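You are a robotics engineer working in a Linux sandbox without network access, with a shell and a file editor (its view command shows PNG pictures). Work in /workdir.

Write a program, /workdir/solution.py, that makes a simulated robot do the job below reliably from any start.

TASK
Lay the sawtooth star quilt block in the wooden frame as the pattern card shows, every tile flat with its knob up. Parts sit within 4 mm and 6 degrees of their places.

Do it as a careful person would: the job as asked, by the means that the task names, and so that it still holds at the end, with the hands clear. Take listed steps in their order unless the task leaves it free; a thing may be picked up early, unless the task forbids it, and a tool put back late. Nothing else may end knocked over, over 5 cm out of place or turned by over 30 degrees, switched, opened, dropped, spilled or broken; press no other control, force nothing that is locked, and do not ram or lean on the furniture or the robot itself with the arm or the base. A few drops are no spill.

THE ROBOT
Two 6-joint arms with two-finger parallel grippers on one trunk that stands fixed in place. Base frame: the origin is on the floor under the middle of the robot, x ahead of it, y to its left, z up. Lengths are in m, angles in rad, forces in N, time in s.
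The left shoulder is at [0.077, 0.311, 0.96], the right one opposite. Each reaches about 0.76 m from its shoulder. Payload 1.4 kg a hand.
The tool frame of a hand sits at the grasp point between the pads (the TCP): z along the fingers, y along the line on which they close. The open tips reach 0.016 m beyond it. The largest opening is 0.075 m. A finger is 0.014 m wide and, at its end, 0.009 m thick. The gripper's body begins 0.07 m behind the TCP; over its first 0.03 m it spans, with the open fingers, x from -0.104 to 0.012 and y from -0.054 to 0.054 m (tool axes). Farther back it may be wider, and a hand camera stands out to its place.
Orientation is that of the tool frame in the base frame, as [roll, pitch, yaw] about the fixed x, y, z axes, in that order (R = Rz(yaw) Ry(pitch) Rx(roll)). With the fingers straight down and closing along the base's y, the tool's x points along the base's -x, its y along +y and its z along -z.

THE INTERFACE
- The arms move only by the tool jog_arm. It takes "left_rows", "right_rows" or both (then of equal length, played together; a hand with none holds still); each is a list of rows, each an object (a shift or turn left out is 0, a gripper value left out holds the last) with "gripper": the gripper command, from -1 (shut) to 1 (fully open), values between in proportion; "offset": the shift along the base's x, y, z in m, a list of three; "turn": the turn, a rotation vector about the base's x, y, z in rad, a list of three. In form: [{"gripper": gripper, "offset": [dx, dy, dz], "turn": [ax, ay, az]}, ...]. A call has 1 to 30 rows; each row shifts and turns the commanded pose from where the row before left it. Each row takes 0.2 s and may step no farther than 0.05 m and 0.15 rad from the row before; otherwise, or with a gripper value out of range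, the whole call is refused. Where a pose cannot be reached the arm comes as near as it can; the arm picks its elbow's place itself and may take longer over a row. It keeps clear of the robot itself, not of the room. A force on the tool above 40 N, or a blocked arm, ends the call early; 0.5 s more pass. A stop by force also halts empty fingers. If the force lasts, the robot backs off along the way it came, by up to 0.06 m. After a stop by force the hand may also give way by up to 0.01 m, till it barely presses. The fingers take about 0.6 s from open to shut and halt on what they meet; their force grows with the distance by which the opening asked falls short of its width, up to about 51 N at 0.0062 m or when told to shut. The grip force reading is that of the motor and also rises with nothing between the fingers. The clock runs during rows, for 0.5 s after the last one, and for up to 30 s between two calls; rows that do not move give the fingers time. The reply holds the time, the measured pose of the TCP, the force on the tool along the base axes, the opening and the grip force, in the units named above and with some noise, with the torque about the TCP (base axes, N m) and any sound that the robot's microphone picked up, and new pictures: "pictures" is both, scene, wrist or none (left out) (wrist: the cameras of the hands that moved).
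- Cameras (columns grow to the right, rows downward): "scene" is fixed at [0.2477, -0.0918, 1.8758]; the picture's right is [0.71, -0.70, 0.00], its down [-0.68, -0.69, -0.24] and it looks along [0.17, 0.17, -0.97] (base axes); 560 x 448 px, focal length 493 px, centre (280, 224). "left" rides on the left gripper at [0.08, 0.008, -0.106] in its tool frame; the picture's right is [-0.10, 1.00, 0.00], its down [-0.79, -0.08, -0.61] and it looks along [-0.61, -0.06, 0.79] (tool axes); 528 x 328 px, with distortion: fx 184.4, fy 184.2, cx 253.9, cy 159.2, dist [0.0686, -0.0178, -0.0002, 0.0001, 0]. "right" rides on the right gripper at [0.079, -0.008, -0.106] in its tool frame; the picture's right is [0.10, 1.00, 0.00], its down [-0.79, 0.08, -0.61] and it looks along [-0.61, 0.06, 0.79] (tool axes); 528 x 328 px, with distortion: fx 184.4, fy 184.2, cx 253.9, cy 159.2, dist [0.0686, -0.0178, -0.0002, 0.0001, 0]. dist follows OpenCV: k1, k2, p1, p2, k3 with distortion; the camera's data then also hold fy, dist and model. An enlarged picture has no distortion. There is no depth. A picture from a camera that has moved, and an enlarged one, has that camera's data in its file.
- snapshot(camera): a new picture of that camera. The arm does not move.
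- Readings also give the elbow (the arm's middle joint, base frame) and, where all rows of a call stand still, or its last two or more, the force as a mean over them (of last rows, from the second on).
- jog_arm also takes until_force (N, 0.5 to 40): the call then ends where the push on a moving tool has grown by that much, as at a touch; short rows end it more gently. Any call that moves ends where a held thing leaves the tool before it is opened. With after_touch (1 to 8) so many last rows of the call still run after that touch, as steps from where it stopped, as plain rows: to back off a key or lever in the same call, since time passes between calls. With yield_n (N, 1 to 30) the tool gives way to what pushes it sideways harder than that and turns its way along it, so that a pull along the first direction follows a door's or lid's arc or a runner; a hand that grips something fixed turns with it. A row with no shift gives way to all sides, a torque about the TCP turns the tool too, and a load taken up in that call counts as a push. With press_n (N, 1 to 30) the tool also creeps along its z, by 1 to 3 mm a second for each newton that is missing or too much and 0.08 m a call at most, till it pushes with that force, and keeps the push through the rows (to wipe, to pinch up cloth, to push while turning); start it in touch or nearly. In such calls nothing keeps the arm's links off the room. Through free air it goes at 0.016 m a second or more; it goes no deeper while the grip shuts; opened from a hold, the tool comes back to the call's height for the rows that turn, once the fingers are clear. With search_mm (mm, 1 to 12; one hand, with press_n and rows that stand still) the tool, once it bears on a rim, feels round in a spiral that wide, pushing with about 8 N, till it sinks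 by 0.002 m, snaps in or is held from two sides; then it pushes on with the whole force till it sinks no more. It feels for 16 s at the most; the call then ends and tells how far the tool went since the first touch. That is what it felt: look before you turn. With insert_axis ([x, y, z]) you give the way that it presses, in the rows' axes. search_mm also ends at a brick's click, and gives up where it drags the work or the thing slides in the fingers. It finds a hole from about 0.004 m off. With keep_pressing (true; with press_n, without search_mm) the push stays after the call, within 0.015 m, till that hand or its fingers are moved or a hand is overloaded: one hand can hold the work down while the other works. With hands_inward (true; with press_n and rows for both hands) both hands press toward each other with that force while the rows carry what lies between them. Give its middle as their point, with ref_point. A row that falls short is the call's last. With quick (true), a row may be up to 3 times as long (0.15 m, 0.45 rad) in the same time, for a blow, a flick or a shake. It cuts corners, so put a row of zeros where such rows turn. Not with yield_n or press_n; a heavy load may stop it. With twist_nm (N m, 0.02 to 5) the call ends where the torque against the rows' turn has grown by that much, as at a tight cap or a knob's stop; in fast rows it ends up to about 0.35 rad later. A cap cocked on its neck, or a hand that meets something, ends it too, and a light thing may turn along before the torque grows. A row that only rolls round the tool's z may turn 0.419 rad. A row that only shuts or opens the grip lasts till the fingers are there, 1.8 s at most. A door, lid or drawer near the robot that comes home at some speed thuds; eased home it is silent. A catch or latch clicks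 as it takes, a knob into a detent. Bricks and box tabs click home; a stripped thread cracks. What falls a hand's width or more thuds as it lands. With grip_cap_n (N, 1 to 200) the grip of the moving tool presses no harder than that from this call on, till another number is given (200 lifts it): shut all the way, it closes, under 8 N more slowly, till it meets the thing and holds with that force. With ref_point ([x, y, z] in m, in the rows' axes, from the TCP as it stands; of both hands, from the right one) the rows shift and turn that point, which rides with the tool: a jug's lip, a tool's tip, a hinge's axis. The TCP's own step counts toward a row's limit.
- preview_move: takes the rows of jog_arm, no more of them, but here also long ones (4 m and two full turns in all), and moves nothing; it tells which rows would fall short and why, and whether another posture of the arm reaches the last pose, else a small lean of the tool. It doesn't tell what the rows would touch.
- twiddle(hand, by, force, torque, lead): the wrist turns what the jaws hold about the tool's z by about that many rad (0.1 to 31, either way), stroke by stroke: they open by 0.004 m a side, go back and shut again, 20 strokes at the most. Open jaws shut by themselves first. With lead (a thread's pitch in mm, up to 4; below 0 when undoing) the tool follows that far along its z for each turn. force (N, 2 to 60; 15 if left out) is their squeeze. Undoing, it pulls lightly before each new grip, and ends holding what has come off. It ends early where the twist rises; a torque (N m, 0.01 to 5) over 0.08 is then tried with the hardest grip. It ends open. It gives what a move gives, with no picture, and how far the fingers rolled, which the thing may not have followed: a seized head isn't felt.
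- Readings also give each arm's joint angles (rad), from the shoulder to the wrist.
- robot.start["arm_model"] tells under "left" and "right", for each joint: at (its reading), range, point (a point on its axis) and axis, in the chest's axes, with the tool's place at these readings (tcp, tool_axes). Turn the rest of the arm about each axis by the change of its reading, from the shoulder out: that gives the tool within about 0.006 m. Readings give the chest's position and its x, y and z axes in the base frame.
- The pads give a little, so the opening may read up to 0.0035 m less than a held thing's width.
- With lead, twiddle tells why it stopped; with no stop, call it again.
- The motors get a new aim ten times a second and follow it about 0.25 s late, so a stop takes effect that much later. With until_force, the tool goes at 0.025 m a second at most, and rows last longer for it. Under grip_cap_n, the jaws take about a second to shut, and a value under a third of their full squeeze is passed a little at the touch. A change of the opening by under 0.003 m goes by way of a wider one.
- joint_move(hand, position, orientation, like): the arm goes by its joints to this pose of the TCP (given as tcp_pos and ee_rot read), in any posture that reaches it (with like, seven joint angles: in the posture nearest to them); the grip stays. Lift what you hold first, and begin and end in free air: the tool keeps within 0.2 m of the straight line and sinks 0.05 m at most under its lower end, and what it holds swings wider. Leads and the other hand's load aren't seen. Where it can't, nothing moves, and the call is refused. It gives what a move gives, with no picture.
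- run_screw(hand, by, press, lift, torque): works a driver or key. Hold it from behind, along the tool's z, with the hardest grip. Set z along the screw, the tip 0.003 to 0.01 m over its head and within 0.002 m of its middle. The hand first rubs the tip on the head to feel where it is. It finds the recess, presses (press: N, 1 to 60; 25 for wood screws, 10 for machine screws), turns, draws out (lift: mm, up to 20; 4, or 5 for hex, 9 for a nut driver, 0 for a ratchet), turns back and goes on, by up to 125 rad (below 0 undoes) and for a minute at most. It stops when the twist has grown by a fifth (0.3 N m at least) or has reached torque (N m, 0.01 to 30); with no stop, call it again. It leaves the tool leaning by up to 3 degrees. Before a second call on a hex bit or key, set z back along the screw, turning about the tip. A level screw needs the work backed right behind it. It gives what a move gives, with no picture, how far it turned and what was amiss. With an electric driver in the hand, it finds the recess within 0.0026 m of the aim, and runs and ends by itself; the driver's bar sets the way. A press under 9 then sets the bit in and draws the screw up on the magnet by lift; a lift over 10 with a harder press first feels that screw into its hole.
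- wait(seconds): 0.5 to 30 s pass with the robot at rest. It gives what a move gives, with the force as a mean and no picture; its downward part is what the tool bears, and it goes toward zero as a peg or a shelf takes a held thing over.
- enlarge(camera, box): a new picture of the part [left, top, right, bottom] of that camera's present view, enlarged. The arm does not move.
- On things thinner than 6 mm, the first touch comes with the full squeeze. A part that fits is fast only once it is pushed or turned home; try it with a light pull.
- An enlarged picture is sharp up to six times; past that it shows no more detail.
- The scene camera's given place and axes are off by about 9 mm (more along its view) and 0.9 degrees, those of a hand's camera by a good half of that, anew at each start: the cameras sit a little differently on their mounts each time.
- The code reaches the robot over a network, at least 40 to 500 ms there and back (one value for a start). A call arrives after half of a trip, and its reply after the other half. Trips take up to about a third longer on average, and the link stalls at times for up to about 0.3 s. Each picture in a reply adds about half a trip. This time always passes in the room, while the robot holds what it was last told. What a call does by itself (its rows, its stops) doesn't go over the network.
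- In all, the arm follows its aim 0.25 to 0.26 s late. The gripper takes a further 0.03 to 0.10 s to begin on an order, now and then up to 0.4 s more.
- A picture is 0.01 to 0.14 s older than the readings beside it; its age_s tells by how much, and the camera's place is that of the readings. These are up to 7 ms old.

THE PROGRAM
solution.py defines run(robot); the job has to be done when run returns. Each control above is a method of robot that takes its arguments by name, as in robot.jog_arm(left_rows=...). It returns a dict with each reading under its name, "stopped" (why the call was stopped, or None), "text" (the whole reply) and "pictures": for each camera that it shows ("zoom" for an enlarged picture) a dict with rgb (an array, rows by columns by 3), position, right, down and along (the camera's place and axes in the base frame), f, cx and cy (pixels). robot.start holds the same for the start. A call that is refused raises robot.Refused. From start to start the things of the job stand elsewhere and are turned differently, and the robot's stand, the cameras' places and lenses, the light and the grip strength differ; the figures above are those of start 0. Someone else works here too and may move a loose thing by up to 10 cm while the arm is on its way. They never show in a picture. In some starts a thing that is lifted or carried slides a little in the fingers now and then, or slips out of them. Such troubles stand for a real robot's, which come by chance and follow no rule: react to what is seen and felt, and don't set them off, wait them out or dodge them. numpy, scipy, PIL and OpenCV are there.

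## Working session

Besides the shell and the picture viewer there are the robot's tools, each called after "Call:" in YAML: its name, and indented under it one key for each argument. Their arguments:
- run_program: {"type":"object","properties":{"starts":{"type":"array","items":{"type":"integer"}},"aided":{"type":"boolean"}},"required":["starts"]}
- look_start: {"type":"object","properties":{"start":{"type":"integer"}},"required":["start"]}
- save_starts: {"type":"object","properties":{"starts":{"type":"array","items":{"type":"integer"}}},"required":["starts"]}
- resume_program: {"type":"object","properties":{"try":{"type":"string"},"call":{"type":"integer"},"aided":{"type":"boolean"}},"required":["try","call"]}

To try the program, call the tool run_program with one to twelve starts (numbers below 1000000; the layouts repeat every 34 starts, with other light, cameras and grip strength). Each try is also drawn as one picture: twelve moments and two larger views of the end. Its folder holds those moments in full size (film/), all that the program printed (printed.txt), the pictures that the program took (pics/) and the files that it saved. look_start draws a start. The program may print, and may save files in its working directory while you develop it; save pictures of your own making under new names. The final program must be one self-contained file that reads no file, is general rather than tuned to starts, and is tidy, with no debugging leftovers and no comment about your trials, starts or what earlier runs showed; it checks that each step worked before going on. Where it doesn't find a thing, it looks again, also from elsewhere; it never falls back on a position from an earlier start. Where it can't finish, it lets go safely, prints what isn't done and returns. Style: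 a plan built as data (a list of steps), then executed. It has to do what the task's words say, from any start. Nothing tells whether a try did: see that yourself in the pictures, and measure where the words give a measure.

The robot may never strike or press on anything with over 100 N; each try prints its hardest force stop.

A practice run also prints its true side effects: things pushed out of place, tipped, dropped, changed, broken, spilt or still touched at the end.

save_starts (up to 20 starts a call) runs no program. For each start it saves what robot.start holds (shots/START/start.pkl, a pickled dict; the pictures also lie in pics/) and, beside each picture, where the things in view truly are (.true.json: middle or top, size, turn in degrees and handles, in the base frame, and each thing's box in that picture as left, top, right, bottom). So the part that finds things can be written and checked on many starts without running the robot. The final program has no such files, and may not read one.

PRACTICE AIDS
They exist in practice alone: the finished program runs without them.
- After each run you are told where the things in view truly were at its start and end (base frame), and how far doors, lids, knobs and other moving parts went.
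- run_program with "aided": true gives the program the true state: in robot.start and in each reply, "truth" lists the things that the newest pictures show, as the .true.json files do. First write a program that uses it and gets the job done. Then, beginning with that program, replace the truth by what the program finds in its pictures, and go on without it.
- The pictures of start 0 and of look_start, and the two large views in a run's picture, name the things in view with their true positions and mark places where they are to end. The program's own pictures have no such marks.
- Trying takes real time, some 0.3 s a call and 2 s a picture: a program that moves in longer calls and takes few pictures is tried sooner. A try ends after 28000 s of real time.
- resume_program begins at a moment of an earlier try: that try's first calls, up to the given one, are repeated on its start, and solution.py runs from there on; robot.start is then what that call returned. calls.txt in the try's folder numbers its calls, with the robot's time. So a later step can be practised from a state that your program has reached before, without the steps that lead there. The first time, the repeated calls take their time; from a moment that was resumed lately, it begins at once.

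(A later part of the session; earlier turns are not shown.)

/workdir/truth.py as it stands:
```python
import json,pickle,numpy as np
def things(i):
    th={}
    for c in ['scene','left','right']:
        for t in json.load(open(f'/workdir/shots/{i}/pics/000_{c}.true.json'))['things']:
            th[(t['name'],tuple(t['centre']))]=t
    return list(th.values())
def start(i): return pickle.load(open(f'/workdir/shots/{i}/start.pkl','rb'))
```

```bash
cd /workdir; sed -n 330,640p src/f_job.py
```

```text
        arm.tile, arm.grip = tile, grip
        exact = self.on_plate(tile.pose)
        if exact:
            fit = arm.sight_held(arm.look(apply(grip, UP * TILE_THICK), 230))
            exact = fit.support > 0.4 and fit.samples > 35
            arm.grip = fit.pose if exact else grip
        arm.slide(raised(arm.hand, PICK_HOVER))
        arm.check_grip()
        return exact

    def back_off(self, arm):
        """Open the fingers and lift them off the knob."""
        arm.set_width(OPENING)
        arm.tile = arm.grip = None
        arm.slide(raised(arm.hand, PICK_HOVER + 0.005))

    def set_down(self, arm, pose):
        """Put the held tile on the plate or on a free spot."""
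        tile = arm.tile
        self.go(arm, raised(pose, 0.025) @ inv(arm.grip))
        arm.check_grip()
        if self.on_plate(pose):
            seat = inv(self.frame) @ pose
            pose = self.sight_over_frame(arm)[1] @ seat
        arm.slide(raised(pose, 0.003) @ inv(arm.grip))
        tolerances = np.array([0.1, 0.1, 0.2, 0.008, 0.008, 0.002])
        arm.trim(arm.grip, raised(pose, 0.0015), np.diag(1 / tolerances), 2, free=False)
        arm.check_grip()
        held = arm.hand @ arm.grip
        dbg("set down", 1000 * difference(held, pose))  #D
        tile.pose = flat_pose((*held[:2, 3], pose[2, 3]), yaw_of(held))
        self.tiles.append(tile)
        self.back_off(arm)
        self.sight_tile(arm, tile, 0.008)

    def let_go(self, slot=None):
        """Put down a tile that is still held after a trouble; one that has left the fingers is searched for."""
        for arm in self.arms:
            if arm.tile and arm.gripping:
                arm.tile.pose = arm.hand @ arm.grip
                self.set_down(arm, self.routes(arm.tile, slot).destination(arm, False)[0])
            elif arm.tile:
                place = (arm.hand @ arm.grip)[:3, 3]
                self.back_off(arm)
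                self.search_near(place)

    def sweep(self, tile):
        """Push a tile that no hand can well grasp sideways and inward by its knob. Tells whether an arm could."""
        room = self.room(tile)
        better = room.sweep_side(self.arms, tile.pose)
        cost, arm, side = min(((room.sweeps(arm, tile.pose, side)[1].min() + 4 * (side != better), arm, side)
                               for arm in self.arms for side in (1, -1)), key=lambda option: option[0])
        dbg("sweep", tile.colour, 1000 * tile.pose[:3, 3], better, side, arm.side, cost)  #D
        if not np.isfinite(cost):
            return False
        self.approach(arm, tile, lambda: self.room(tile).sweeps(arm, tile.pose, side), 0.0)
        start = arm.hand
        arm.slide(swept(start, 1))
        tile.pose = nudged(tile.pose, 0.65 * difference(arm.hand, start) * [0, 0, 0, 1, 1, 0])
        arm.slide(raised(arm.hand, PICK_HOVER))
        self.sight_tile(arm, tile, 0.015)
        return True

    # ------------------------------------------------------------ laying a tile in the frame

    def gaps(self, kind, pose):
        """The gaps that a tile at this pose in the frame leaves to what is about it."""
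        outline = underside(kind, pose)[:, :2]
        others = [underside(slot.kind, slot.laid)[:, :2] for slot in self.laid() if apart(slot.laid, pose) < 0.075]
        to_rim = FRAME_INNER - (outline @ ring(4)[:, :2].T).max(0)
        return np.r_[to_rim, [gap(outline, other) for other in [square_outline(PLATE_HALF), *others]]]

    def roomiest(self, kind, pose):
        """The pose near this one that leaves the widest gaps."""
        def tightness(shift):
            gaps = self.gaps(kind, make_pose(shift=(*shift / 1000, 0)) @ pose)
            return np.log(np.exp(-gaps / 0.0005).sum()) + 0.15 * shift @ shift

        shift = minimize(tightness, np.zeros(2), method="Powell", options={"xtol": 0.02, "ftol": 0.001}).x
        return make_pose(shift=(*shift / 1000, 0)) @ pose

    def line_up(self, arm, entry, dodge):
        """Bring the held tile to where the shoulder's arc leads it through entry, a pose in the frame's axes.

        Gives its height over entry."""
        kind = arm.tile.kind
        for _ in range(9):
            view, frame = self.sight_over_frame(arm)
            arm.check_grip(view)
            frame = frame @ make_pose(shift=dodge)
            goal, held = frame @ entry, arm.hand @ arm.grip
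            arc = arm.jacobian(arm.grip)[:, SHOULDER]
            arc /= arc[5]
            height = held[2, 3] - goal[2, 3]
            arriving = nudged(held, -arc * height)
            off, ready = difference(goal, arriving), nudged(goal, arc * LINE_UP_HEIGHT)
            room = self.gaps(kind, inv(frame) @ arriving).min()
            lowest = underside(kind, inv(frame) @ held)[:, 2].min() - FRAME_TOP
            dbg("insert", "h", 1000 * height, 1000 * lowest, "off", 1000 * off, "room", 1000 * room)  #D
            if (height < 0.008 and norm(off[:2]) < 0.035 and norm(off[3:5]) < 0.0015
                    and room > self.gaps(kind, entry).min() - 0.00055):
                return height
            if lowest < 0.0015:
                arm.heave(LINE_UP_HEIGHT - lowest)
            elif norm(off[3:5]) > 0.02 or norm(off[:3]) > 0.15:
                self.go(arm, raised(ready, 0.02) @ inv(arm.grip))
            elif height > 0.016 or norm(off[:3]) > 0.06:
                arm.slide(raised(ready, 0.003) @ inv(arm.grip))
                continue
            along_arc = np.eye(3) - np.outer(arc[3:] - UP, UP)
            weights = block_diag(np.diag([1 / 0.022, 1 / 0.022, 1 / 0.011]), along_arc / [[0.0004], [0.0004], [0.002]])
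            arm.trim(arm.grip, ready, weights)
        raise Trouble(f"the {arm.tile.colour} tile cannot be lined up")

    def sink(self, arm, height):
        """Lower the held tile, which is this high over the rim, into the frame. Gives the frame's pose once it is in."""
        for _ in range(2):
            arm.heave(-height - 0.0045)
            frame = self.sight_over_frame(arm)[1]
            arm.check_grip()
            heights = underside(arm.tile.kind, inv(frame) @ arm.hand @ arm.grip)[:, 2] - FRAME_TOP
            dbg("sunk", 1000 * heights)  #D
            if heights.max() < -0.0012:
                return frame
            height = heights.mean()
        arm.heave(LINE_UP_HEIGHT - height)
        return None

    def insert(self, arm, slot, goal):
        """Lay the held tile in its slot; goal is its pose there, in the frame's axes."""
        entry = raised(self.roomiest(slot.kind, goal), FRAME_TOP - FLOOR_TOP)
        dbg("entry", 1000 * difference(entry, goal)[3:5], 1000 * self.gaps(slot.kind, entry).min())  #D
        self.go(arm, self.frame @ raised(entry, 0.024) @ inv(arm.grip))
        for dodge in DODGES:
            frame = self.sink(arm, self.line_up(arm, entry, dodge))
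            if frame is not None:
                break
            self.doubt(slot)
        else:
            self.spoiled.append((arm, arm.hand))
            raise Trouble(f"the {slot.colour} tile does not go in")
        snug = make_pose(shift=slot.snug + UP * 0.003) @ (goal if slot.snug.any() else self.roomiest(slot.kind, goal))
        tolerances = np.array([0.05, 0.05, 0.03, 0.0008, 0.0008, 0.002])
        arm.trim(arm.grip, frame @ snug, np.diag(1 / tolerances), 2, free=False)
        dbg("release", 1000 * difference(inv(frame) @ arm.hand @ arm.grip, goal))  #D
        slot.laid = make_pose(shift=slot.snug / 2) @ goal
        self.doubted.insert(0, slot)
        self.back_off(arm)
        if self.lies_right(slot, *self.sight_over_frame(arm)):
            self.doubted.remove(slot)

    # ------------------------------------------------------------ checking laid tiles

    def doubt(self, slot):
        """Note that the tiles about a slot have to be looked at again."""
        self.doubted += [other for other in self.laid()
                         if apart(other.pose, slot.pose) < 0.07 and other not in self.doubted]

    def lies_right(self, slot, view, frame):
        """Whether a picture shows a slot's tile flat in its place; if so, its pose is noted."""
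        hidden = view.covering(self.knobs(frame, slot))
        fit = fit_tile(view, slot.colour, frame @ slot.laid, 0.004, slack_of(0.1, 0.1, 0.004, 0.004), hidden, True)
        pose = inv(frame) @ fit.pose
        dbg("judge", slot.colour, fit.support, fit.samples, 1000 * slot.error(pose))  #D
        if fit.support < 0.45 or fit.samples < 40 or tilt_of(pose) > 0.08 or pose[2, 3] > FLOOR_TOP + 0.0045:
            return False
        flat = flat_pose((*pose[:2, 3], FLOOR_TOP), yaw_of(pose))
        fit = fit_flat(view, slot.colour, frame @ flat, 0.002, hidden, True)
        error = slot.error(inv(frame) @ fit.pose)
        dbg("laid", fit.support, 1000 * error[2:5])  #D
        if fit.support < 0.4 or abs(error[2]) > 0.08 or norm(error[3:5]) > 0.0034:
            return False
        slot.laid = inv(frame) @ fit.pose
        return True

    def inspect(self):
        """Look at the doubted tiles, if need be from several sides; one that lies wrong counts as loose again."""
        sights = []
        while self.doubted:
            slot = self.doubted[0]
            right = any(self.lies_right(slot, *sight) for sight in sights[-2:])
            for standoff, swing in ((0.07, 0), (0.055, 0.8), (0.055, -0.8)):
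                arm = not right and self.look_over(apply(self.frame, slot.pose[:3, 3]), standoff, swing=swing)
                if arm:
                    sights.append(self.sight_over_frame(arm))
                    right = self.lies_right(slot, *sights[-1])
            self.doubted.remove(slot)
            if not right:
                self.tiles.append(Tile(slot.colour, self.frame @ slot.laid))
                slot.laid = None
                self.doubt(slot)
                raise Trouble(f"a {slot.colour} tile does not lie right")

    # ------------------------------------------------------------ the steps of the plan

    def next_tiles(self, colour):
        """The tiles to choose from for a slot of this colour; what lies loose in the frame goes first."""
        inside = sorted((tile for tile in self.tiles if self.in_frame(tile.pose)),
                        key=lambda tile: (tile.colour == colour and self.on_plate(tile.pose), -tile.pose[2, 3]))
        if not inside and not any(tile.colour == colour for tile in self.tiles):
            self.survey(TILE_LOOKOUTS + MORE_LOOKOUTS)
        tiles = inside[:1] or [tile for tile in self.tiles if tile.colour == colour]
        if not tiles:
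            raise Trouble(f"no {colour} tile was found")
        return tiles

    def best_arm(self, tile, routes):
        """The least cost of a tile's whole way, and the arm that then takes it first."""
        return min(((self.grasps(arm, tile, routes)[1].min() + 0.3 * (arm is not self.working), arm)
                    for arm in self.arms), key=lambda option: option[0])

    def move(self, tile, slot):
        """Take a tile one stage on: within reach, out of the way, onto the plate, or from there into the slot.

        Tells whether a hand could get at it."""
        remote = not self.in_frame(tile.pose) and self.room(tile).grasp_cost(self.arms, tile.pose) > HARDEST_GRASP
        if remote and self.sweep(tile):
            return True
        routes = self.routes(tile, slot)
        cost, arm = self.best_arm(tile, routes)
        dbg("choose", slot and slot.colour, slot and slot.pose[:2, 3] * 1000, cost, arm.side, tile.colour, tile.pose[:3, 3] * 1000)  #D
        if not np.isfinite(cost):
            return False
        pose, direct = routes.destination(arm, self.pick(arm, tile, routes))
        pose = self.frame @ inv(routes.room.frame) @ pose if direct or self.on_plate(pose) else pose
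        dbg("destination", direct, pose[:3, 3] * 1000, arm.joints_for(pose @ inv(arm.grip)))  #D
        if direct:
            self.insert(arm, slot, inv(self.frame) @ pose)
        else:
            self.set_down(arm, pose)
        return True

    def advance(self, tiles, slot=None):
        """Move the handiest of these tiles or, if none can be got at, one that lies in the way."""
        if len(tiles) > 1:
            routes = self.routes(tiles[0], slot)
            tiles = sorted(tiles, key=lambda tile: self.best_arm(tile, routes)[0])
        others = sorted((tile for tile in self.tiles if tile not in tiles),
                        key=lambda tile: apart(tile.pose, tiles[0].pose))
        if not any(self.move(tile, slot) for tile in tiles + others[:4]):
            raise Trouble(f"no hand can get at the {tiles[0].colour} tile")

    def gather(self):
        """Bring in the tiles that lie far out, before knobs in the frame stand in the hand's way."""
        for _ in range(MOVES_TO_GATHER):
            with starting_afresh():
                self.let_go()
                full = Room(self.frame, self.card, [self.frame @ slot.pose for slot in self.slots], [])
                remote = [tile for tile in self.tiles if full.grasp_cost(self.arms, tile.pose) > HARDEST_GRASP - 1]
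                if not remote:
                    return
                self.advance(remote)

    def lay(self, last):
        """Work till all slots up to this one are filled."""
        while True:
            slots = [slot for slot in self.slots[:self.slots.index(last) + 1]
                     if (slot.laid is None or slot in self.doubted) and slot.moves < MOVES_PER_SLOT]
            if not slots:
                return
            if self.link.readings["time_s"] > TIME_LIMIT: return  #D
            slots[0].moves += 1
            with starting_afresh():
                self.let_go(slots[0])
                empty = [slot for slot in slots + self.slots if slot.laid is None]
                if empty and (not self.doubted or any(self.sunk(tile.pose) for tile in self.tiles)):
                    self.advance(self.next_tiles(empty[0].colour), empty[0])
                else:
                    self.inspect()

    def check_block(self):
        """Look over all laid tiles once more, and mend what is wrong."""
        self.doubted = self.laid()
        self.lay(self.slots[:LIMIT][-1])


def carry_out(step, *arguments):
    """Do a step of the plan, in up to three attempts. Tells whether it worked."""
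    for _ in range(3):
        try:
            step(*arguments)
            return True
        except Trouble as trouble:
            print(f"Trouble: {trouble}.")
            dbg("TROUBLE", trouble)  #D
        finally:  #D
            save()  #D
    return False


def run(robot):
    job = Job(robot)
    parking = [(job.park, arm) for arm in job.arms]
    plan = [*parking,
            *((job.calibrate, arm) for arm in job.arms),
            (job.read_card,),
            (job.survey,),
            (job.gather,),
            *((job.lay, slot) for slot in job.slots[:LIMIT]),
            (job.check_block,)]
    for step in plan:
        if not carry_out(*step):
            break
    for step in [(job.let_go,), *parking]:
        carry_out(*step)
    unsure = [f"{slot.colour or ''} {slot.kind}".strip() for slot in job.slots
              if slot.laid is None or slot in job.doubted]
    print(f"Not laid: {', '.join(unsure)}." if unsure else "The block is laid.")
```

```bash
cd /workdir; cat src/d_arm.py
```

```text
# ---------------------------------------------------------------- the arms

# Joints, from the trunk out: swing, shoulder, elbow, wrist pitch, wrist yaw, wrist roll.
ROOTS = {"left": np.array([0.06, 0.3, 0.96]), "right": np.array([0.06, -0.3, 0.96])}
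OUTWARD = {"left": 1, "right": -1}
SHOULDER_OUT, UPPER_ARM, FOREARM, WRIST, STRAIGHT = 0.02, 0.264, 0.2522, 0.074, 0.2402
WRIST_TO_TCP = np.array([0.044, 0.0, 0.1663])
LOWER = np.array([-2.3, -1.3, STRAIGHT + 0.1, -1.46, -1.4, -1.96])
UPPER = np.array([2.3, 1.98, 2.85, 1.46, 1.4, 1.96])
SWING, SHOULDER, ELBOW, PITCH = range(4)

# A joint at rest sticks until its aim is farther off than its friction band. A brief pulse
# of the aim past a threshold moves it by a share of the excess; the first two need two rows.
BAND = np.array([0.007, 0.029, 0.017, 0.021, 0.017, 0.016])
BAND_MIDDLE = np.array([0, -0.003, -0.004, 0, 0, 0])
PULSE_THRESHOLD = np.array([0.009, 0.038, 0.028, 0.029, 0.026, 0.024])
PULSE_SHARE = np.array([0.8, 1.1, 0.5, 0.4, 0.35, 0.5])
PULSE_SCATTER = np.array([0.0015, 0.0025, 0.003, 0.0012, 0.0015, 0.0015])
PULSE_LONG = np.array([1, 1, 0, 0, 0, 0])
PULSE_LIMIT = 0.026
PLAY = np.array([0.003, 0, 0, 0, 0, 0])     # how far each link lags behind its motor, either way

# The hand, in the tool frame. A finger: (z, x of its far edge, thickness), from the tip back.
FINGER = [(0.016, -0.0061, 0.0027), (-0.01, -0.0254, 0.0074), (-0.07, -0.07, 0.031)]
FINGER_NEAR = 0.0061
PALM = prism(np.array([[-0.104, -0.054], [0.012, -0.054], [0.012, 0.054], [-0.104, 0.054]]), -0.1, -0.07)
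CAMERA = np.array([[x, y, z] for x, z in ((0.095, -0.094), (0.108, -0.111)) for y in (-0.03, 0, 0.03)])
WIDEST = 0.075


def hand_pose(place, heading, lean):
    """The fingers point down and, by lean, toward heading; the camera is behind them."""
    return flat_pose(place, heading) @ make_pose((0, np.pi - lean, 0))


def forward(side, joints):
    swing, upper, elbow, pitch, yaw, roll = joints
    angles = np.array([upper, upper + elbow - STRAIGHT, upper + elbow + pitch])
    links = np.array([UPPER_ARM, FOREARM, WRIST])
    wrist = (SHOULDER_OUT + links @ np.sin(angles), 0, links @ np.cos(angles))
    return (flat_pose(ROOTS[side], swing) @ make_pose((0, angles[2], 0), wrist) @ make_pose((-yaw, 0, 0))
            @ make_pose((0, 0, roll)) @ make_pose(shift=WRIST_TO_TCP))


def inverse(side, hands):
    """The joints for one or many poses; out of reach, the elbow is bent the wrong way."""
    axes = hands[..., :3, :3]
    x, y, z = np.moveaxis(hands[..., :3, 3] - axes @ WRIST_TO_TCP - ROOTS[side], -1, 0)
    swing = np.arctan2(y, x)
    cos, sin = np.cos(swing)[..., None], np.sin(swing)[..., None]
    ahead, left = cos * axes[..., 0, :] + sin * axes[..., 1, :], cos * axes[..., 1, :] - sin * axes[..., 0, :]
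    down = np.arctan2(ahead[..., 2], axes[..., 2, 2]) % (2 * np.pi)
    out, z = np.hypot(x, y) - SHOULDER_OUT - WRIST * np.sin(down), z - WRIST * np.cos(down)
    stretch = (out ** 2 + z ** 2 - UPPER_ARM ** 2 - FOREARM ** 2) / (2 * UPPER_ARM * FOREARM)
    bend = np.arccos(np.clip(stretch, -1, 1)) - np.maximum(stretch - 1, 0)
    upper = np.arctan2(out, z) - np.arctan2(FOREARM * np.sin(bend), UPPER_ARM + FOREARM * np.cos(bend))
    return np.stack([swing, upper, bend + STRAIGHT, down - upper - bend - STRAIGHT,
                     np.arcsin(np.clip(left[..., 2], -1, 1)), np.arctan2(left[..., 0], left[..., 1])], -1)


def within_limits(joints, leeway):
    return np.clip(joints, LOWER - leeway, UPPER + leeway)


def gravity_levers(joints):
    """Roughly how the arm's weight bears on each joint."""
    upper, elbow, pitch = np.moveaxis(joints[..., 1:4], -1, 0)
    hand = 0.15 * np.sin(upper + elbow + pitch)
    fore = hand + 0.38 * np.sin(upper + elbow - STRAIGHT)
    return np.stack([0 * hand, fore + 0.53 * np.sin(upper), fore, hand, 0 * hand, 0 * hand], -1)


def finger_bodies(width):
    """Convex pieces of both fingers, in the tool frame."""
    slices = [[(x, width / 2 + y, z) for x in (far, FINGER_NEAR) for y in (0, thick)] for z, far, thick in FINGER]
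    return [np.array(slices[i] + slices[i + 1]) * [1, sign, 1] for i in (0, 1) for sign in (1, -1)]


def off_stand(hands):
    """How far hands stay out of the space that the robot's own stand takes."""
    axes, places = np.swapaxes(hands[..., :3, :3], -1, -2), hands[..., None, :3, 3]
    camera, palm = CAMERA @ axes + places, PALM @ axes + places
    return np.minimum(np.maximum(camera[..., 0] - 0.162, camera[..., 2] - 0.862).min(-1),
                      palm[..., 0].min(-1) - 0.175)


def finger_edges(width):
    """The outline of the open fingers as their own camera sees it."""
    (tip, far, thick), (back, back_far, back_thick) = FINGER[:2]
    corners = np.array([(back_far, 0, back), (far, 0, tip), (FINGER_NEAR, 0, tip), (FINGER_NEAR, thick, tip),
                        (FINGER_NEAR, back_thick, back)]) + [0, width / 2, 0]
    inward = np.array([(0, 1, 0), (0, 1, 0), (0, 0, -1), (0, -1, 0)])
    return np.vstack([edge(corners[i] * mirror, corners[i + 1] * mirror, inward[i] * mirror, number, COLOUR_ENDS)
                      for mirror in ([1, 1, 1], [1, -1, 1]) for i, number in enumerate((20, 10, 4, 20))])


class Calibration:
    """A Kalman filter over the small errors of both arms and over the frame's pose."""

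    ARM_SPREAD = np.r_[0.004, 0.004, 0.004, 0.045, 0.025, 0.04, 0, 0.005, 0.017, 0.045, 0, 0,
                       np.repeat([0.004, 0.0005, 0.009, 0.003], 3)]
    PARTS = {"left": slice(0, 24), "right": slice(24, 48)}
    NOISE = np.repeat([0.003, 0.001], 3)

    def __init__(self):
        self.state = np.r_[np.zeros(48), 0.45, 0.0, 0.75, 0.0]
        self.covariance = np.diag(np.r_[self.ARM_SPREAD, self.ARM_SPREAD, 0.3, 0.3, 0.02, 1.0] ** 2)

    def errors(self, side, state=None):
        """An arm's joint offsets, its sag, and the misplacement of its tool and of its root.

        The fingertips' place is read truer than their direction, so the root's place makes up for the wrist's pitch."""
        own = (self.state if state is None else state)[self.PARTS[side]]
        shift = own[21:] + (0.29 * own[PITCH], 0, 0)
        root = make_pose(own[18:21], ROOTS[side] + shift) @ make_pose(shift=-ROOTS[side])
        return own[:6], own[6:12], make_pose(own[12:15], own[15:18]), root

    def hand(self, side, joints, state=None):
        """Where the hand truly is when the joints read so."""
        offsets, sag, tool, root = self.errors(side, state)
        return root @ forward(side, joints + offsets + sag * gravity_levers(joints)) @ tool

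    def joints(self, side, hands):
        offsets, sag, tool, root = self.errors(side)
        joints = inverse(side, inv(root) @ hands @ inv(tool)) - offsets
        return joints - sag * gravity_levers(joints)

    def frame(self, state=None):
        *place, yaw = (self.state if state is None else state)[48:]
        return flat_pose(place, yaw)

    def learn(self, side, joints, view, fit):
        """Take in one sight of the frame."""
        seen = inv(view.hand) @ fit.pose

        def miss(state):
            return difference(self.hand(side, joints, state) @ seen, self.frame(state))

        error = miss(self.state)
        slopes = np.array([miss(self.state + step) - error for step in np.eye(52) * 1e-6]).T / 1e-6
        noise = np.diag(self.NOISE ** 2) + 4 * inv(fit.information)
        wander = [0.001, 0.001, 0, 0.006]
        spread = slopes @ self.covariance @ slopes.T + noise
        if error @ np.linalg.solve(spread, error) > 30:
            wander = [0.1, 0.1, 0, 0.5]
        self.covariance[48:, 48:] += np.diag(np.square(wander))
        gain = self.covariance @ slopes.T @ inv(slopes @ self.covariance @ slopes.T + noise)
        self.state = self.state - gain @ error
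        self.covariance = self.covariance - gain @ slopes @ self.covariance


class Link:
    """The robot, with its newest readings."""

    def __init__(self, robot):
        self.robot, self.readings = robot, robot.start

    def call(self, control, **arguments):
        try:
            reply = getattr(self.robot, control)(**arguments)
        except self.robot.Refused as refusal:
            raise Trouble(f"{control} was refused: {refusal}") from None
        if "left_tcp_pos" in reply:
            self.readings = reply
        return reply


def camera_pose(picture):
    axes = np.array([picture["right"], picture["down"], picture["along"]]).T
    return make_pose(Rotation.from_matrix(axes).as_rotvec(), picture["position"])


class Arm:
    """One arm: moves that allow for its joints' friction, its gripper and its camera."""

    def __init__(self, link, side, calibration):
        self.link, self.side, self.calibration = link, side, calibration
        picture = link.readings["pictures"][side]
        self.mount = inv(self.read_pose()) @ camera_pose(picture)
        self.lens, self.picture_size = picture, picture["rgb"].shape[1::-1]
        self.motors = self.joints = inverse(side, self.read_pose())
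        self.aim, self.aim_sure = self.motors, False        # the commanded joints
        self.thresholds = np.array([PULSE_THRESHOLD] * 2)
        self.tile = self.grip = None    # the held tile and its pose in the tool frame

    def read_pose(self):
        turn = Rotation.from_euler("xyz", self.link.readings[f"{self.side}_ee_rot"])
        return make_pose(turn.as_rotvec(), self.link.readings[f"{self.side}_tcp_pos"])

    def call(self, control, **arguments):
        """Use one of the robot's controls, and note where the motors and the links then stand."""
        reply = self.link.call(control, **arguments)
        self.motors = inverse(self.side, self.read_pose())
        self.joints = np.clip(self.joints, self.motors - PLAY, self.motors + PLAY)
        return reply

    @property
    def hand(self):
        return self.calibration.hand(self.side, self.joints)

    @property
    def width(self):
        return self.link.readings[f"{self.side}_gripper_width"]

    @property
    def gripping(self):
        """Whether the fingers stand as on a knob."""
        return 0.006 < self.width < 0.016

    def joints_for(self, hand):
        return within_limits(self.calibration.joints(self.side, hand), 0.03)

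    def jacobian(self, point):
        """How a pose that rides with the tool moves with each joint."""
        joints, here = self.joints, self.hand @ point
        return np.array([difference(self.calibration.hand(self.side, joints + step) @ point, here)
                         for step in np.eye(6) * 1e-5]).T / 1e-5

    def take_command(self):
        """Give the arm an absolute aim where it stands; rows only count from the last aim."""
        aim = within_limits(self.motors + BAND_MIDDLE, 0.09)
        pose = forward(self.side, aim)
        with suppress(Trouble):
            self.call("joint_move", hand=self.side, position=pose[:3, 3].tolist(),
                      orientation=Rotation.from_matrix(pose[:3, :3]).as_euler("xyz").tolist(),
                      like=list(self.link.readings[f"{self.side}_joint angles"]))
            self.aim, self.aim_sure = aim, True
        dbg("take command", self.side, self.aim_sure)  #D

    def rows_to(self, aim):
        """The fewest rows that take the commanded joints evenly to aim."""
        for parts in count(1):
            poses = [forward(self.side, joints) for joints in np.linspace(self.aim, aim, parts + 1)]
            steps = list(map(difference, poses[1:], poses))
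            if all(norm(step[:3]) < 0.148 and norm(step[3:]) < 0.049 for step in steps):
                self.aim = aim
                return [{"turn": step[:3].tolist(), "offset": step[3:].tolist()} for step in steps]

    def send(self, aims, width=None):
        """Play joint aims, a row each. Tells why the arm stopped or fell short, if it did."""
        if not self.aim_sure:
            self.take_command()
        rows = [row for aim in aims for row in self.rows_to(within_limits(aim, 0.09))]
        if width is not None:
            rows[0]["gripper"] = 2 * width / WIDEST - 1
        for first in range(0, len(rows), 30):
            reply = self.call("jog_arm", **{f"{self.side}_rows": rows[first:first + 30]})
            mishap = reply["stopped"] or ("out of reach" if "out of reach" in reply["text"] else None)
            if mishap:
                dbg("STOP", self.side, mishap[:200], [l[:250] for l in reply["text"].splitlines() if "out of reach" in l], self.joints)  #D
                self.aim, self.aim_sure = self.motors, False
                return mishap
        return None

    def set_width(self, width):
        self.send([self.motors + BAND_MIDDLE] * 3, width)

    def follow(self, path, width=None, pace=1.0):
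        """Move through a finely spaced joint path, each aim led by the joint's friction."""
        poses = [forward(self.side, joints) for joints in path]
        steps = np.array(list(map(difference, poses[1:], poses)))
        lengths = np.maximum(norm(steps[:, :3], axis=1) / 0.11, norm(steps[:, 3:], axis=1) / 0.036) / pace
        lengths = np.r_[0, np.cumsum(lengths + 1e-9)]
        speeds = np.array([0.5] + [1] * int(np.ceil(max(lengths[-1] - 1.35, 0))) + [0.6, 0.25])
        marks = np.cumsum(speeds) / speeds.sum() * lengths[-1]
        rows = np.array([np.interp(marks, lengths, joint) for joint in path.T]).T
        leads = (BAND + PLAY) * np.clip(np.diff(rows, axis=0, prepend=path[:1]) / 0.0003, -1, 1)
        aims = rows + BAND_MIDDLE + leads
        stopped = self.send([*aims, aims[-1]], width)
        record("moves", side=self.side, start=path[0], goal=path[-1], lead=leads[-1], aim=aims[-1], q=self.joints, stopped=stopped, last=rows[-1] - rows[-2])  #D
        if stopped and norm(difference(self.read_pose(), poses[-1])[3:]) > 0.02:
            raise Trouble(f"the {self.side} arm was stopped: {stopped}")

    def straight(self, start, end):
        """The joint path on which the hand goes straight between two poses."""
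        step = difference(end, start)
        return self.joints_for(np.array([nudged(start, step * share) for share in np.linspace(0, 1, 9)]))

    def slide(self, hand, width=None):
        """A short, slow, straight move."""
        path = self.straight(self.hand, hand)
        self.follow(np.vstack([self.joints, path[1:]]), width, 0.5)

    def lowest(self, hand):
        bodies = [*finger_bodies(self.width)[:2], PALM, CAMERA]
        if self.tile:
            bodies.append(apply(self.grip, tile_body(self.tile.kind)))
        return apply(hand, np.vstack(bodies))[:, 2].min()

    def travel(self, hand, clearance, width=None):
        """Go up to where all of the hand is above clearance, across, and down to a pose."""
        def above(pose):
            return raised(pose, max(clearance - self.lowest(pose), 0))

        up, down = self.straight(self.hand, above(self.hand)), self.straight(above(hand), hand)
        across = np.linspace(up[-1], down[0], 40)
        for joints in across[1:-1]:
            for _ in range(3):
                passing = self.calibration.hand(self.side, joints)
                joints[SHOULDER] -= max(clearance - self.lowest(passing), 0) / 0.45
                joints[[ELBOW, PITCH]] += np.array([-1, 1]) * max(0.008 - off_stand(passing), 0) / 0.2
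        self.follow(np.vstack([self.joints, up[1:], across, down]), width)

    def pulse(self, step, free=True):
        """Turn the joints by a few milliradians each; in free air, learn their thresholds from it."""
        step = step / max(1, abs(step).max() / PULSE_LIMIT)
        step = step + (step != 0) * (np.sign(step) * PLAY + self.joints - self.motors)
        start, which = self.motors, ((step > 0).astype(int), np.arange(6))
        swing = np.sign(step) * self.thresholds[which] + step / PULSE_SHARE
        middle = start + BAND_MIDDLE
        self.send([middle, middle + swing * PULSE_LONG, middle + swing, middle])
        if free:
            short = (step - (self.motors - start)) * np.sign(step) / PULSE_SHARE
            self.thresholds[which] += np.clip(0.5 * short, -0.004, 0.004)
            self.thresholds = np.clip(self.thresholds, 0.4 * PULSE_THRESHOLD, PULSE_THRESHOLD + 0.025)
        record("pulses", side=self.side, start=start, step=step, swing=swing, got=self.motors - start, free=free)  #D

    def heave(self, height):
        """Raise or lower the hand a little by the shoulder alone, whose arc is true whatever the friction."""
        self.pulse(np.eye(6)[SHOULDER] * height / self.jacobian(np.eye(4))[5, SHOULDER], free=False)

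    def trim(self, point, goal, weights, pulses=4, free=True):
        """Pulse a pose that rides with the tool toward goal, till its weighted error is under 1.

        Each pulse uses the set of joints that promises the least error, their scatter included."""
        for _ in range(pulses):
            error = weights @ difference(goal, self.hand @ point)
            if norm(error) < 1:
                break
            slopes = weights @ self.jacobian(point)
            options = []
            for used in np.ndindex(*[2] * 6):
                part = slopes * used
                step = np.linalg.solve(part.T @ part + np.eye(6) / 0.04 ** 2, part.T @ error)
                cost = norm(error - part @ step) ** 2 + norm(part * PULSE_SCATTER) ** 2 + norm(step / 0.04) ** 2
                options.append((cost, step))
            step = min(options, key=lambda option: option[0])[1]
            if not step.any():
                break
            self.pulse(step, free)

    def look(self, toward=None, span=None):
        """A picture: the whole, or a part span pixels wide about a place in the tool frame."""
        size = np.array(self.picture_size)
        box = [0, 0, *size.tolist()]
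        if toward is not None:
            local = apply(inv(self.mount), toward)
            middle = local[:2] / max(local[2], 0.01) * self.lens["f"] + [self.lens["cx"], self.lens["cy"]]
            part = size * np.clip(span / size[0], 1 / 6, 1)
            corner = np.clip(middle - part / 2, 0, size - part)
            box = np.r_[corner, corner + part].astype(int).tolist()
        picture = self.call("enlarge", camera=self.side, box=box)["pictures"]["zoom"]
        hand = self.hand
        view = View(picture, hand @ self.mount, hand)
        view.hidden = view.covering([apply(hand, body) for body in [*finger_bodies(self.width), PALM]])
        record("views", side=self.side, q=self.joints, width=self.width, picture=picture, camera=view.camera, hand=hand, grip=self.grip, frame=self.calibration.frame(), time=self.link.readings["time_s"])  #D
        return view

    def look_at(self, place, size):
        """A picture of about this size around a place."""
        toward = apply(inv(self.hand), place)
        return self.look(toward, size * self.lens["f"] / apply(inv(self.mount), toward)[2])

    def sight_held(self, view):
        """The fit of the held tile in the tool frame, taken to lie in the plane that it had."""
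        fit = fit_flat(view, self.tile.colour, view.hand @ self.grip, 0.003)
        fit.pose = inv(view.hand) @ fit.pose
        dbg("held", fit.support, fit.samples, 1000 * difference(fit.pose, self.grip), self.width)  #D
        return fit

    def check_grip(self, view=None):
        """Make sure that the tile is still held and, with a picture, that it has not slid.

        The picture also refines what it tells whatever the tile's distance: its yaw and its place sideways."""
        if not self.gripping:
            raise Trouble(f"the {self.tile.colour} tile has left the fingers")
        fit = view and self.sight_held(view)
        if fit and fit.support > 0.3:
            slip = difference(fit.pose, self.grip)
            if norm(slip[:3]) > 0.06 or norm(slip[3:]) > 0.0011:
                self.grip = fit.pose
                raise Trouble(f"the {self.tile.colour} tile has slid in the fingers")
            self.grip = nudged(self.grip, slip * [0.5, 0.5, 0.5, 0, 0.5, 0])

    def find_fingers(self):
        """Correct the camera's place on the hand by where it sees the open fingers."""
        view = self.look((0, 0, 0.005), 200)
        edges = finger_edges(self.width)
        slack = np.repeat([0.004, 0.02], 3)
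        fit = fit_from_afar(view, view.hand, lambda eye: edges, "white", 0.016, slack, 0 * view.hidden)
        dbg("fingers", self.side, fit.support, 1000 * (inv(view.hand) @ fit.pose)[:3, 3])  #D
        if fit.support < 0.8:
            return False
        self.mount[:3, 3] -= (inv(view.hand) @ fit.pose)[:3, 3]
        return True
```

```bash
cd /workdir; cat src/c_vision.py; cat debug.py seg.py t20.py sub.py
```

```text
# ---------------------------------------------------------------- pictures

def colour_measure(rgb, name):
    """How much each pixel is of a tile colour (0 to 1), or how white, or pale: white and not brown."""
    if name == "white":
        return rgb.min(-1) / 100
    if name == "pale":
        return rgb.min(-1) / 100 - np.clip(rgb @ [16, -32, 16] / (rgb.sum(-1) + 30), 0, 0.7)
    r, g, b = np.moveaxis(rgb / (rgb.max(-1, keepdims=True) + 12), -1, 0)
    if name == "blue":
        excess = (np.minimum(b - r, 2 * (b - g)) - 0.22) / 0.24
    elif name == "green":
        excess = (np.minimum(g - r, g - b) - 0.14) / 0.16
    elif name == "red":
        excess = (r - g - abs(g - b) - 0.35) / 0.24
    else:
        excess = (g - b - np.maximum(r - g, 2 * (g - r)) - 0.29) / 0.24
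    return np.clip(excess + 0.5, 0, 1)


class View:
    """An undistorted picture, its camera's pose and the parts of it that are hidden."""

    def __init__(self, picture, camera, hand=None):
        self.rgb = cv2.GaussianBlur(picture["rgb"].astype(np.float32), (0, 0), 0.7)
        self.f = picture["f"]
        self.centre = np.array([picture["cx"], picture["cy"]]) - 0.5
        self.camera, self.hand = camera, hand
        self.hidden = np.zeros(self.rgb.shape[:2], np.uint8)
        self.measures = {}

    def measure(self, name):
        if name not in self.measures:
            self.measures[name] = colour_measure(self.rgb, name).astype(np.float32)
        return self.measures[name]

    def local(self, points):
        return (np.asarray(points) - self.camera[:3, 3]) @ self.camera[:3, :3]

    def project(self, points):
        local = self.local(points)
        return local[..., :2] / np.maximum(local[..., 2:], 0.01) * self.f + self.centre

    def on_level(self, pixel, height):
        """Where a pixel's ray meets the level plane at this height."""
        ray = self.camera[:3, :3] @ np.r_[(pixel - self.centre) / self.f, 1]
        return self.camera[:3, 3] + ray * (height - self.camera[2, 3]) / min(ray[2], -1e-3)

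    def sample(self, image, pixels, outside=0):
        return cv2.remap(image, pixels.astype(np.float32), None, cv2.INTER_LINEAR,
                         borderValue=[outside] * 3)

    def sees(self, pixels):
        """Which pixels of a two-dimensional array are in the picture and not hidden."""
        return self.sample(self.hidden, pixels, 255) == 0

    def covering(self, bodies):
        """The hidden parts together with these convex bodies."""
        hidden = self.hidden.copy()
        for body in bodies:
            fill(hidden, self.project(body), 255, 2)
        return hidden


def fill(image, pixels, value, margin=0):
    """Paint the convex hull of the pixels."""
    hull = cv2.convexHull(np.round(np.clip(pixels, -9000, 9000) * 16).astype(np.int32))
    cv2.fillConvexPoly(image, hull, value, shift=4)
    if margin:
        cv2.polylines(image, [hull], True, value, 2 * margin, shift=4)


def across_edges(view, pose, edges):
    """The pixels of an edge model's samples and their outward normals in the picture."""
    pixels = view.project(apply(pose, edges[:, :3]))
    tangents = view.project(apply(pose, edges[:, :3] + 1e-3 * edges[:, 3:6])) - pixels
    outward = view.project(apply(pose, edges[:, :3] + 1e-3 * edges[:, 6:9])) - pixels
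    normals = tangents[:, ::-1] * [1, -1] / (norm(tangents, axis=1)[:, None] + 1e-12)
    return pixels, normals * np.where((normals * outward).sum(1) < 0, -1, 1)[:, None]


def find_edges(view, pose, edges, reach, colour, hidden, fine):
    """Search across each sample of an edge model for the kind of edge that its mark names.

    A fine search ends on the steepest step of the picture itself, which no threshold shifts.
    Gives the visible samples, their normals, the pixels found and which were found."""
    pixels, normals = across_edges(view, pose, edges)
    offsets = np.arange(-reach - 1.5, reach + 1.6, 0.5)
    lines = pixels[:, None] + normals[:, None] * offsets[:, None]
    clear = view.sample(hidden, lines, 255) == 0
    visible = clear[:, len(offsets) // 2]
    rgb, measure = view.sample(view.rgb, lines), view.sample(view.measure(colour), lines)
    steps = norm(rgb[:, :-4] - rgb[:, 4:], axis=2) / 60
    darker, fall = (rgb[:, :-4].max(2) - rgb[:, 4:].max(2)) / 60, measure[:, :-4] - measure[:, 4:]
    rows, marks = np.arange(len(edges)), edges[:, 9].astype(int)
    signs = np.stack([steps, steps, darker, fall, fall])[marks, rows] * (clear[:, :-4] & clear[:, 4:])
    sharp = steps if fine else signs
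    before, peak, after = sharp[:, :-2], sharp[:, 1:-1], sharp[:, 2:]
    offsets, signs = offsets[3:-3], signs[:, 1:-1]
    peaks = (peak >= before) & (peak > after) & (signs > np.maximum(0.3 * signs.max(1, keepdims=True), 0.12))
    scores = peaks * np.where(marks[:, None] == FACE_ENDS, reach + 1 - offsets, signs * (1 - 0.4 * (offsets / reach) ** 2))
    best = scores.argmax(1)
    shifts = 0.25 * (before - after) / np.minimum(before - 2 * peak + after, -1e-6)
    found = scores[rows, best] > 0
    targets = pixels + normals * (found * (offsets[best] + shifts[rows, best]))[:, None]
    return edges[visible, :3], normals[visible], targets[visible], found[visible]


@dataclass
class Fit:
    pose: np.ndarray
    support: float          # the share of the visible edge samples that the picture bears out
    samples: int
    information: np.ndarray


def fit_model(view, pose, edges_from, colour, reach, slack, hidden=None):
    """Fit an edge model's pose, coarse to fine. slack: how far it may be off, by axis."""
    hidden = view.hidden if hidden is None else hidden
    guess, stiffness = pose, np.diag(1 / np.square(slack))
    stages = [(reach * share, False) for share in (1, 0.7, 0.5, 0.3, 0.15) if reach * share > 3.5]
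    for reach, fine in stages + [(3.5, False), (3.5, True), (2.5, True), (1.5, True), (1.5, True)]:
        reach = round(reach * 2) / 2
        edges = edges_from(apply(inv(pose), view.camera[:3, 3]))
        edges = edges[edges[:, 9] <= COLOUR_ENDS if fine else edges[:, 9] >= COLOUR_ENDS]
        points, normals, targets, found = find_edges(view, pose, edges, reach, colour, hidden, fine)
        if found.sum() < 12:
            return Fit(pose, 0.0, 0, stiffness)
        scale = reach / 4
        for _ in range(4):
            world = apply(pose, points)
            local = view.local(world)
            errors = ((view.project(world) - targets) * normals).sum(1)
            slopes = np.c_[normals, -(normals * local[:, :2]).sum(1) / local[:, 2]]
            slopes = slopes * view.f / local[:, 2:] @ view.camera[:3, :3].T
            jacobian = np.c_[np.cross(world - pose[:3, 3], slopes), slopes]
            weights = found / (scale ** 2 + errors ** 2) / 4
            information = jacobian.T * weights @ jacobian
            pull = jacobian.T @ (weights * errors) + stiffness @ difference(pose, guess)
            pose = nudged(pose, -np.linalg.solve(information + stiffness, pull))
    return Fit(pose, float(np.mean(found & (abs(errors) < 0.8))), len(points), information)


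def slack_of(tilt, yaw, level, height):
    return np.array([tilt, tilt, yaw, level, level, height])


def fit_from_afar(view, guess, edges_from, colour, error, slack, hidden):
    """Fit a model from a guess that is off by about error, trying several starts."""
    reach = error * view.f / norm(view.local(guess[:3, 3]))
    edges = edges_from(apply(inv(guess), view.camera[:3, 3]))
    edges = edges[edges[:, 9] >= COLOUR_ENDS]
    pixels, outward = across_edges(view, guess, edges)
    spread = np.linspace(-reach, reach, 25)
    shifts = np.stack(np.meshgrid(spread, spread), -1).reshape(-1, 1, 2)
    soft = cv2.GaussianBlur(view.measure(colour), (0, 0), max(reach / 14, 1))
    falls = view.sample(soft, pixels + shifts - 3 * outward) - view.sample(soft, pixels + shifts + 3 * outward)
    scores = (falls * (view.sample(hidden, pixels + shifts, 255) == 0)).sum(1)
    shift = view.camera[:3, :2] @ shifts[scores.argmax(), 0] * view.local(guess[:3, 3])[2] / view.f
    shifted = nudged(guess, np.r_[0, 0, 0, shift])
    fits = [fit_model(view, start, edges_from, colour, max(reach * share, 4), slack, hidden)
            for start, share in ((shifted, 0.2), (shifted, 0.5), (guess, 0.3))]
    return max(fits, key=lambda fit: fit.support * fit.samples)


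def fit_frame(view, guess, error, bodies=()):
    """The frame's pose; the bodies hide parts of it."""
    slack = slack_of(3 * error, 0.1, 2 * error, 2 * error)
    return fit_from_afar(view, guess, frame_edges, "pale", error, slack, view.covering(bodies))


def spot_frame(view, height):
    """A rough pose of the frame, by the best match of its sunflower plate seen from above."""
    cell = 0.002
    template = np.zeros((240, 240), np.float32)
    fill(template, ring(4)[:, :2] @ [[1, 1], [-1, 1]] * PLATE_HALF / cell * 4 + 119.5, 1.0)
    cv2.circle(template, (120, 120), int(0.033 / cell * 4), 0.0, -1)
    xs, ys = np.arange(0.1, 0.9, cell), np.arange(-0.6, 0.6, cell)
    grid = np.stack([*np.meshgrid(xs, ys), np.full((len(ys), len(xs)), height + FRAME_TOP)], -1)
    pixels = view.project(grid)
    above = np.where(view.sees(pixels), view.sample(view.measure("white"), pixels), 0.9)
    best = (-np.inf, None)
    for yaw in np.arange(-45, 45, 7.5):
        turned = cv2.warpAffine(template, cv2.getRotationMatrix2D((119.5, 119.5), -yaw, 1), (240, 240))
        turned = cv2.resize(turned, (60, 60), interpolation=cv2.INTER_AREA)
        scores = cv2.matchTemplate(above.astype(np.float32), turned, cv2.TM_CCOEFF_NORMED)
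        _, score, _, (i, j) = cv2.minMaxLoc(scores)
        if score > best[0]:
            best = (score, flat_pose((xs[i] + 29.5 * cell, ys[j] + 29.5 * cell, height), np.radians(yaw)))
    return best[1]


def tile_mask(view, body, pose, shape, origin=0, zoom=1):
    """A tile's picture: 1 on its body, -1 on its knob, 0 elsewhere."""
    mask = np.zeros(shape, np.float32)
    for part, value in ((body, 1), (knob_body(), -1)):
        fill(mask, (view.project(apply(pose, part)) - origin) * zoom, value)
    return mask


def fit_tile(view, colour, guess, error, slack, hidden=None, sunk=False):
    """A tile's pose. Its support also counts the colour on its top and the lack of it on its knob."""
    kind = KIND_OF[colour]
    reach = error * view.f / norm(view.local(guess[:3, 3]))
    fit = fit_model(view, guess, lambda eye: tile_edges(kind, eye, sunk), colour, reach, slack, hidden)
    if fit.samples:
        mask = tile_mask(view, tile_body(kind)[-len(OUTLINES[kind]):], fit.pose, view.hidden.shape)
        mask[(view.hidden if hidden is None else hidden) > 0] = 0
        coloured = view.measure(colour) > 0.5
        fit.support *= coloured[mask > 0].sum() / max((mask > 0).sum(), 1)
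        fit.support *= 1 - coloured[mask < 0].sum() / max((mask < 0).sum(), 1)
    return fit


def fit_flat(view, colour, guess, error, hidden=None, sunk=False):
    """The pose of a tile that lies in the same plane as the guess.

    A tile's own size tells its distance poorly, so the fit is slid along the line of sight into that plane."""
    fit = fit_tile(view, colour, guess, error, slack_of(1e-4, 0.1, 0.005, 0.005), hidden, sunk)
    top = apply(inv(guess) @ fit.pose, UP * TILE_THICK)
    sight = top - apply(inv(guess), view.camera[:3, 3])
    fit.pose[:3, 3] += guess[:3, :3] @ sight * (TILE_THICK - top[2]) / sight[2]
    return fit


def spot_tile(view, colour, place, within, sunk):
    """The best fit of a tile of this colour that lies, in any pose, near place."""
    kind = KIND_OF[colour]
    depth, middle = view.local(place)[2], view.project(place)
    zoom = depth / view.f / 0.0016
    half, extra = 36, int(within / 0.0016)
    size = 2 * (half + extra) + 1
    pixels = (np.stack(np.meshgrid(*[np.arange(size)] * 2), -1) - half - extra) / zoom + middle
    patch = (2 * view.sample(view.measure(colour), pixels) - 1) * view.sees(pixels)
    guesses = []
    for tilt in [np.zeros(3), *(ring(6) * 0.42)]:
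        for yaw in np.arange(0, np.pi / 2 if kind == "square" else 2 * np.pi, np.pi / 12):
            pose = nudged(flat_pose(place, yaw), np.r_[tilt, 0, 0, 0])
            if apply(inv(pose), view.camera[:3, 3])[2] < 2 * KNOB_TOP:
                continue
            mask = tile_mask(view, tile_body(kind), pose, (2 * half + 1,) * 2, middle - half / zoom, zoom)
            mask -= 0.5 * (cv2.dilate(abs(mask), np.ones((5, 5))) - abs(mask))
            _, score, _, corner = cv2.minMaxLoc(cv2.matchTemplate(patch, mask, cv2.TM_CCORR))
            shift = view.camera[:3, :2] @ (np.array(corner) - extra) * 0.0016
            guesses.append((score / norm(mask) * (0.95 if tilt.any() else 1),
                            nudged(pose, np.r_[0, 0, 0, shift])))
    guesses.sort(key=lambda guess: -guess[0])
    fits = [fit_tile(view, colour, pose, 0.006, slack_of(0.4, 0.5, 0.03, 0.025), sunk=sunk)
            for _, pose in guesses[:10]]
    return max(fits, key=lambda fit: fit.support, default=Fit(flat_pose(place), 0.0, 0, None))


def colour_patches(view, colour, height, hidden):
    """Where patches of a colour and of about a tile's size lie, taken to be at this height."""
    mask = ((view.measure(colour) > 0.5) & (hidden == 0)).astype(np.uint8)
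    mask = cv2.morphologyEx(mask, cv2.MORPH_OPEN, np.ones((2, 2), np.uint8))
    _, _, stats, middles = cv2.connectedComponentsWithStats(mask)
    places = []
    for pixels, middle in zip(stats[1:, cv2.CC_STAT_AREA], middles[1:]):
        place = view.on_level(middle, height)
        if 0.00016 < pixels * (view.local(place)[2] / view.f) ** 2 < 0.008:
            places.append(place)
    return places


def many_coloured(view):
    """The outlines of the patches in which at least three of the tiles' colours meet."""
    masks = np.array([view.measure(colour) > 0.5 for colour in KIND_OF])
    joined = cv2.morphologyEx(masks.any(0).astype(np.uint8), cv2.MORPH_CLOSE, np.ones((5, 5), np.uint8))
    outlines = []
    for contour in cv2.findContours(joined, cv2.RETR_EXTERNAL, cv2.CHAIN_APPROX_NONE)[0]:
        inside = cv2.drawContours(np.zeros_like(joined), [contour], 0, 1, -1) > 0
        if inside.sum() > 250 and (masks[:, inside].mean(1) > 0.05).sum() >= 3:
            outlines.append(cv2.convexHull(contour)[:, 0].astype(np.float32))
    return sorted(outlines, key=cv2.contourArea, reverse=True)


def read_block(view, outline, slots):
    """The card's pose (x up, z out of its face) and the colour it shows in each slot, or None."""
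    corners = cv2.approxPolyDP(outline, 0.03 * cv2.arcLength(outline, True), True)[:, 0]
    if len(corners) != 4:
        return None
    corners = corners[::-1] if cv2.contourArea(corners, True) > 0 else corners
    block = np.c_[square_outline(CARD_BLOCK / 2), np.zeros(4)]
    lens = np.array([[view.f, 0, view.centre[0]], [0, view.f, view.centre[1]], [0, 0, 1]])
    _, turn, shift = cv2.solvePnP(block, corners.astype(float), lens, None, flags=cv2.SOLVEPNP_SQPNP)
    card = view.camera @ make_pose(turn, shift[:, 0])
    card = max((card @ flat_pose((0, 0, 0), quarter * np.pi / 2) for quarter in range(4)), key=lambda pose: pose[2, 0])
    colours = []
    for slot in slots:
        spots = (slot.pose[:3, 3] + ring(12) * 0.0095) * [1, 1, 0] * CARD_BLOCK / (2 * FRAME_INNER)
        pixels = view.project(apply(card, spots))[None]
        shares = {colour: view.sample(view.measure(colour), pixels).mean()
                  for colour in KIND_OF if KIND_OF[colour] == slot.kind}
        colours.append(max(shares, key=shares.get))
        if shares[colours[-1]] < 0.5:
            return None
    return (card, colours) if all(colours.count(colour) == 4 for colour in KIND_OF) else None


import numpy as np,pickle,cv2
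LOG={}; TEXT=[]; CLOCK=[lambda:0]
def fmt(a):
    if isinstance(a,np.ndarray): return np.array2string(a,precision=2,suppress_small=True,max_line_width=300)
    if isinstance(a,(float,np.floating)): return f'{a:.3f}'
    return str(a)
def dbg(*a):
    line=f"{CLOCK[0]():6.1f} v{len(LOG.get('views',[]))-1} "+' '.join(map(fmt,a))
    with open('dbg.txt','a') as f: f.write(line+'\n')
def record(kind,**k):
    if 'picture' in k:
        p=dict(k['picture']); p['png']=cv2.imencode('.jpg',p.pop('rgb'),[cv2.IMWRITE_JPEG_QUALITY,98,cv2.IMWRITE_JPEG_SAMPLING_FACTOR,cv2.IMWRITE_JPEG_SAMPLING_FACTOR_444])[1]; k['picture']=p
    LOG.setdefault(kind,[]).append(k)
def save(): pickle.dump(LOG,open('log.pkl','wb'))
import sys,re
run,t0,t1=sys.argv[1],float(sys.argv[2]),float(sys.argv[3]); skip=sys.argv[4] if len(sys.argv)>4 else '^$'
for l in open(f'/workdir/runs/{run}/dbg.txt'):
    w=l.split()
    try: t=float(w[0])
    except: continue
    if t0<=t<=t1 and not re.search(skip,w[2]):
        l=re.sub(r' sd .*','',l); l=re.sub(r'-?\d+\.\d+',lambda m:f'{float(m.group()):.2f}' if abs(float(m.group()))<2 else f'{float(m.group()):.1f}',l)
        print(re.sub(r'\s+',' ',l).replace('[ ','[').replace(' ]',']').strip())
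from L import *
import sys
ims=[];logs={}
for a in sys.argv[3:]:
    run,i=a.split(':'); run=run if '_' in run else '009_start'+run
    if run not in logs: logs[run]=load(run)
    ims.append(cv2.resize(img(logs[run]['views'][int(i)],a),None,fx=float(sys.argv[2]),fy=float(sys.argv[2]),interpolation=cv2.INTER_CUBIC))
mont(ims,'v/a.png',int(sys.argv[1]),1)
def sub(f,a,b):
    f='/workdir/src/'+f; s=open(f).read(); assert s.count(a)==1,(f,a,s.count(a)); open(f,'w').write(s.replace(a,b))
def between(f,a,b,new):
    f='/workdir/src/'+f; s=open(f).read(); assert s.count(a)==1,(f,a,s.count(a)); i=s.index(a); j=s.index(b,i+1); open(f,'w').write(s[:i]+new+s[j:])
```

```bash
cd /workdir; diff <(cat quilt.py) solution.py | head -60; cat t48.py | head -40
```

```text
1752a1753,1768
> 
> 
> def run(robot):
>     import pickle
>     job = Job(robot); out = []
>     for arm in job.arms: job.park(arm)
>     arm = job.arms[1]
>     for roll, width in ((0, 0.0), (0, 0.075), (np.pi / 2, 0.0), (-np.pi / 2, 0.0)):
>         hand = hand_pose((0.6, -0.1, 1.2), 0.35, np.pi / 2) @ make_pose((0, 0, roll))
>         arm.travel(hand, 0.9, width); arm.set_width(width)
>         p = robot.snapshot(camera="scene")["pictures"]["scene"]
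>         c = (apply(arm.hand, (-0.03, 0, -0.09)) - p["position"]) @ np.array([p["right"], p["down"], p["along"]]).T
>         u = c[:2] / c[2] * p["f"] + [p["cx"], p["cy"]]
>         z = robot.enlarge(camera="scene", box=[int(u[0] - 110), int(u[1] - 88), int(u[0] + 110), int(u[1] + 88)])["pictures"]["zoom"]
>         out.append((z, arm.hand, arm.width))
>     pickle.dump(out, open("hand.pkl", "wb"))
from quilt import *
from truth import things
for i in range(34):
    T=things(i); F=[t for t in T if 'frame' in t['name']][0]
    o=[]
    for t in T:
        if 'tile' in t['name']:
            r=min(norm((np.array(t['centre'])-R)[:2]) for R in ROOTS.values())
            if r>0.66: o.append('%s %.0f (%.0f %.0f %.0f)'%(t['name'][:2],r*1000,*(np.array(t['centre'])*1000)))
    if o: print(i,F['centre'][:2],' | '.join(o))
```

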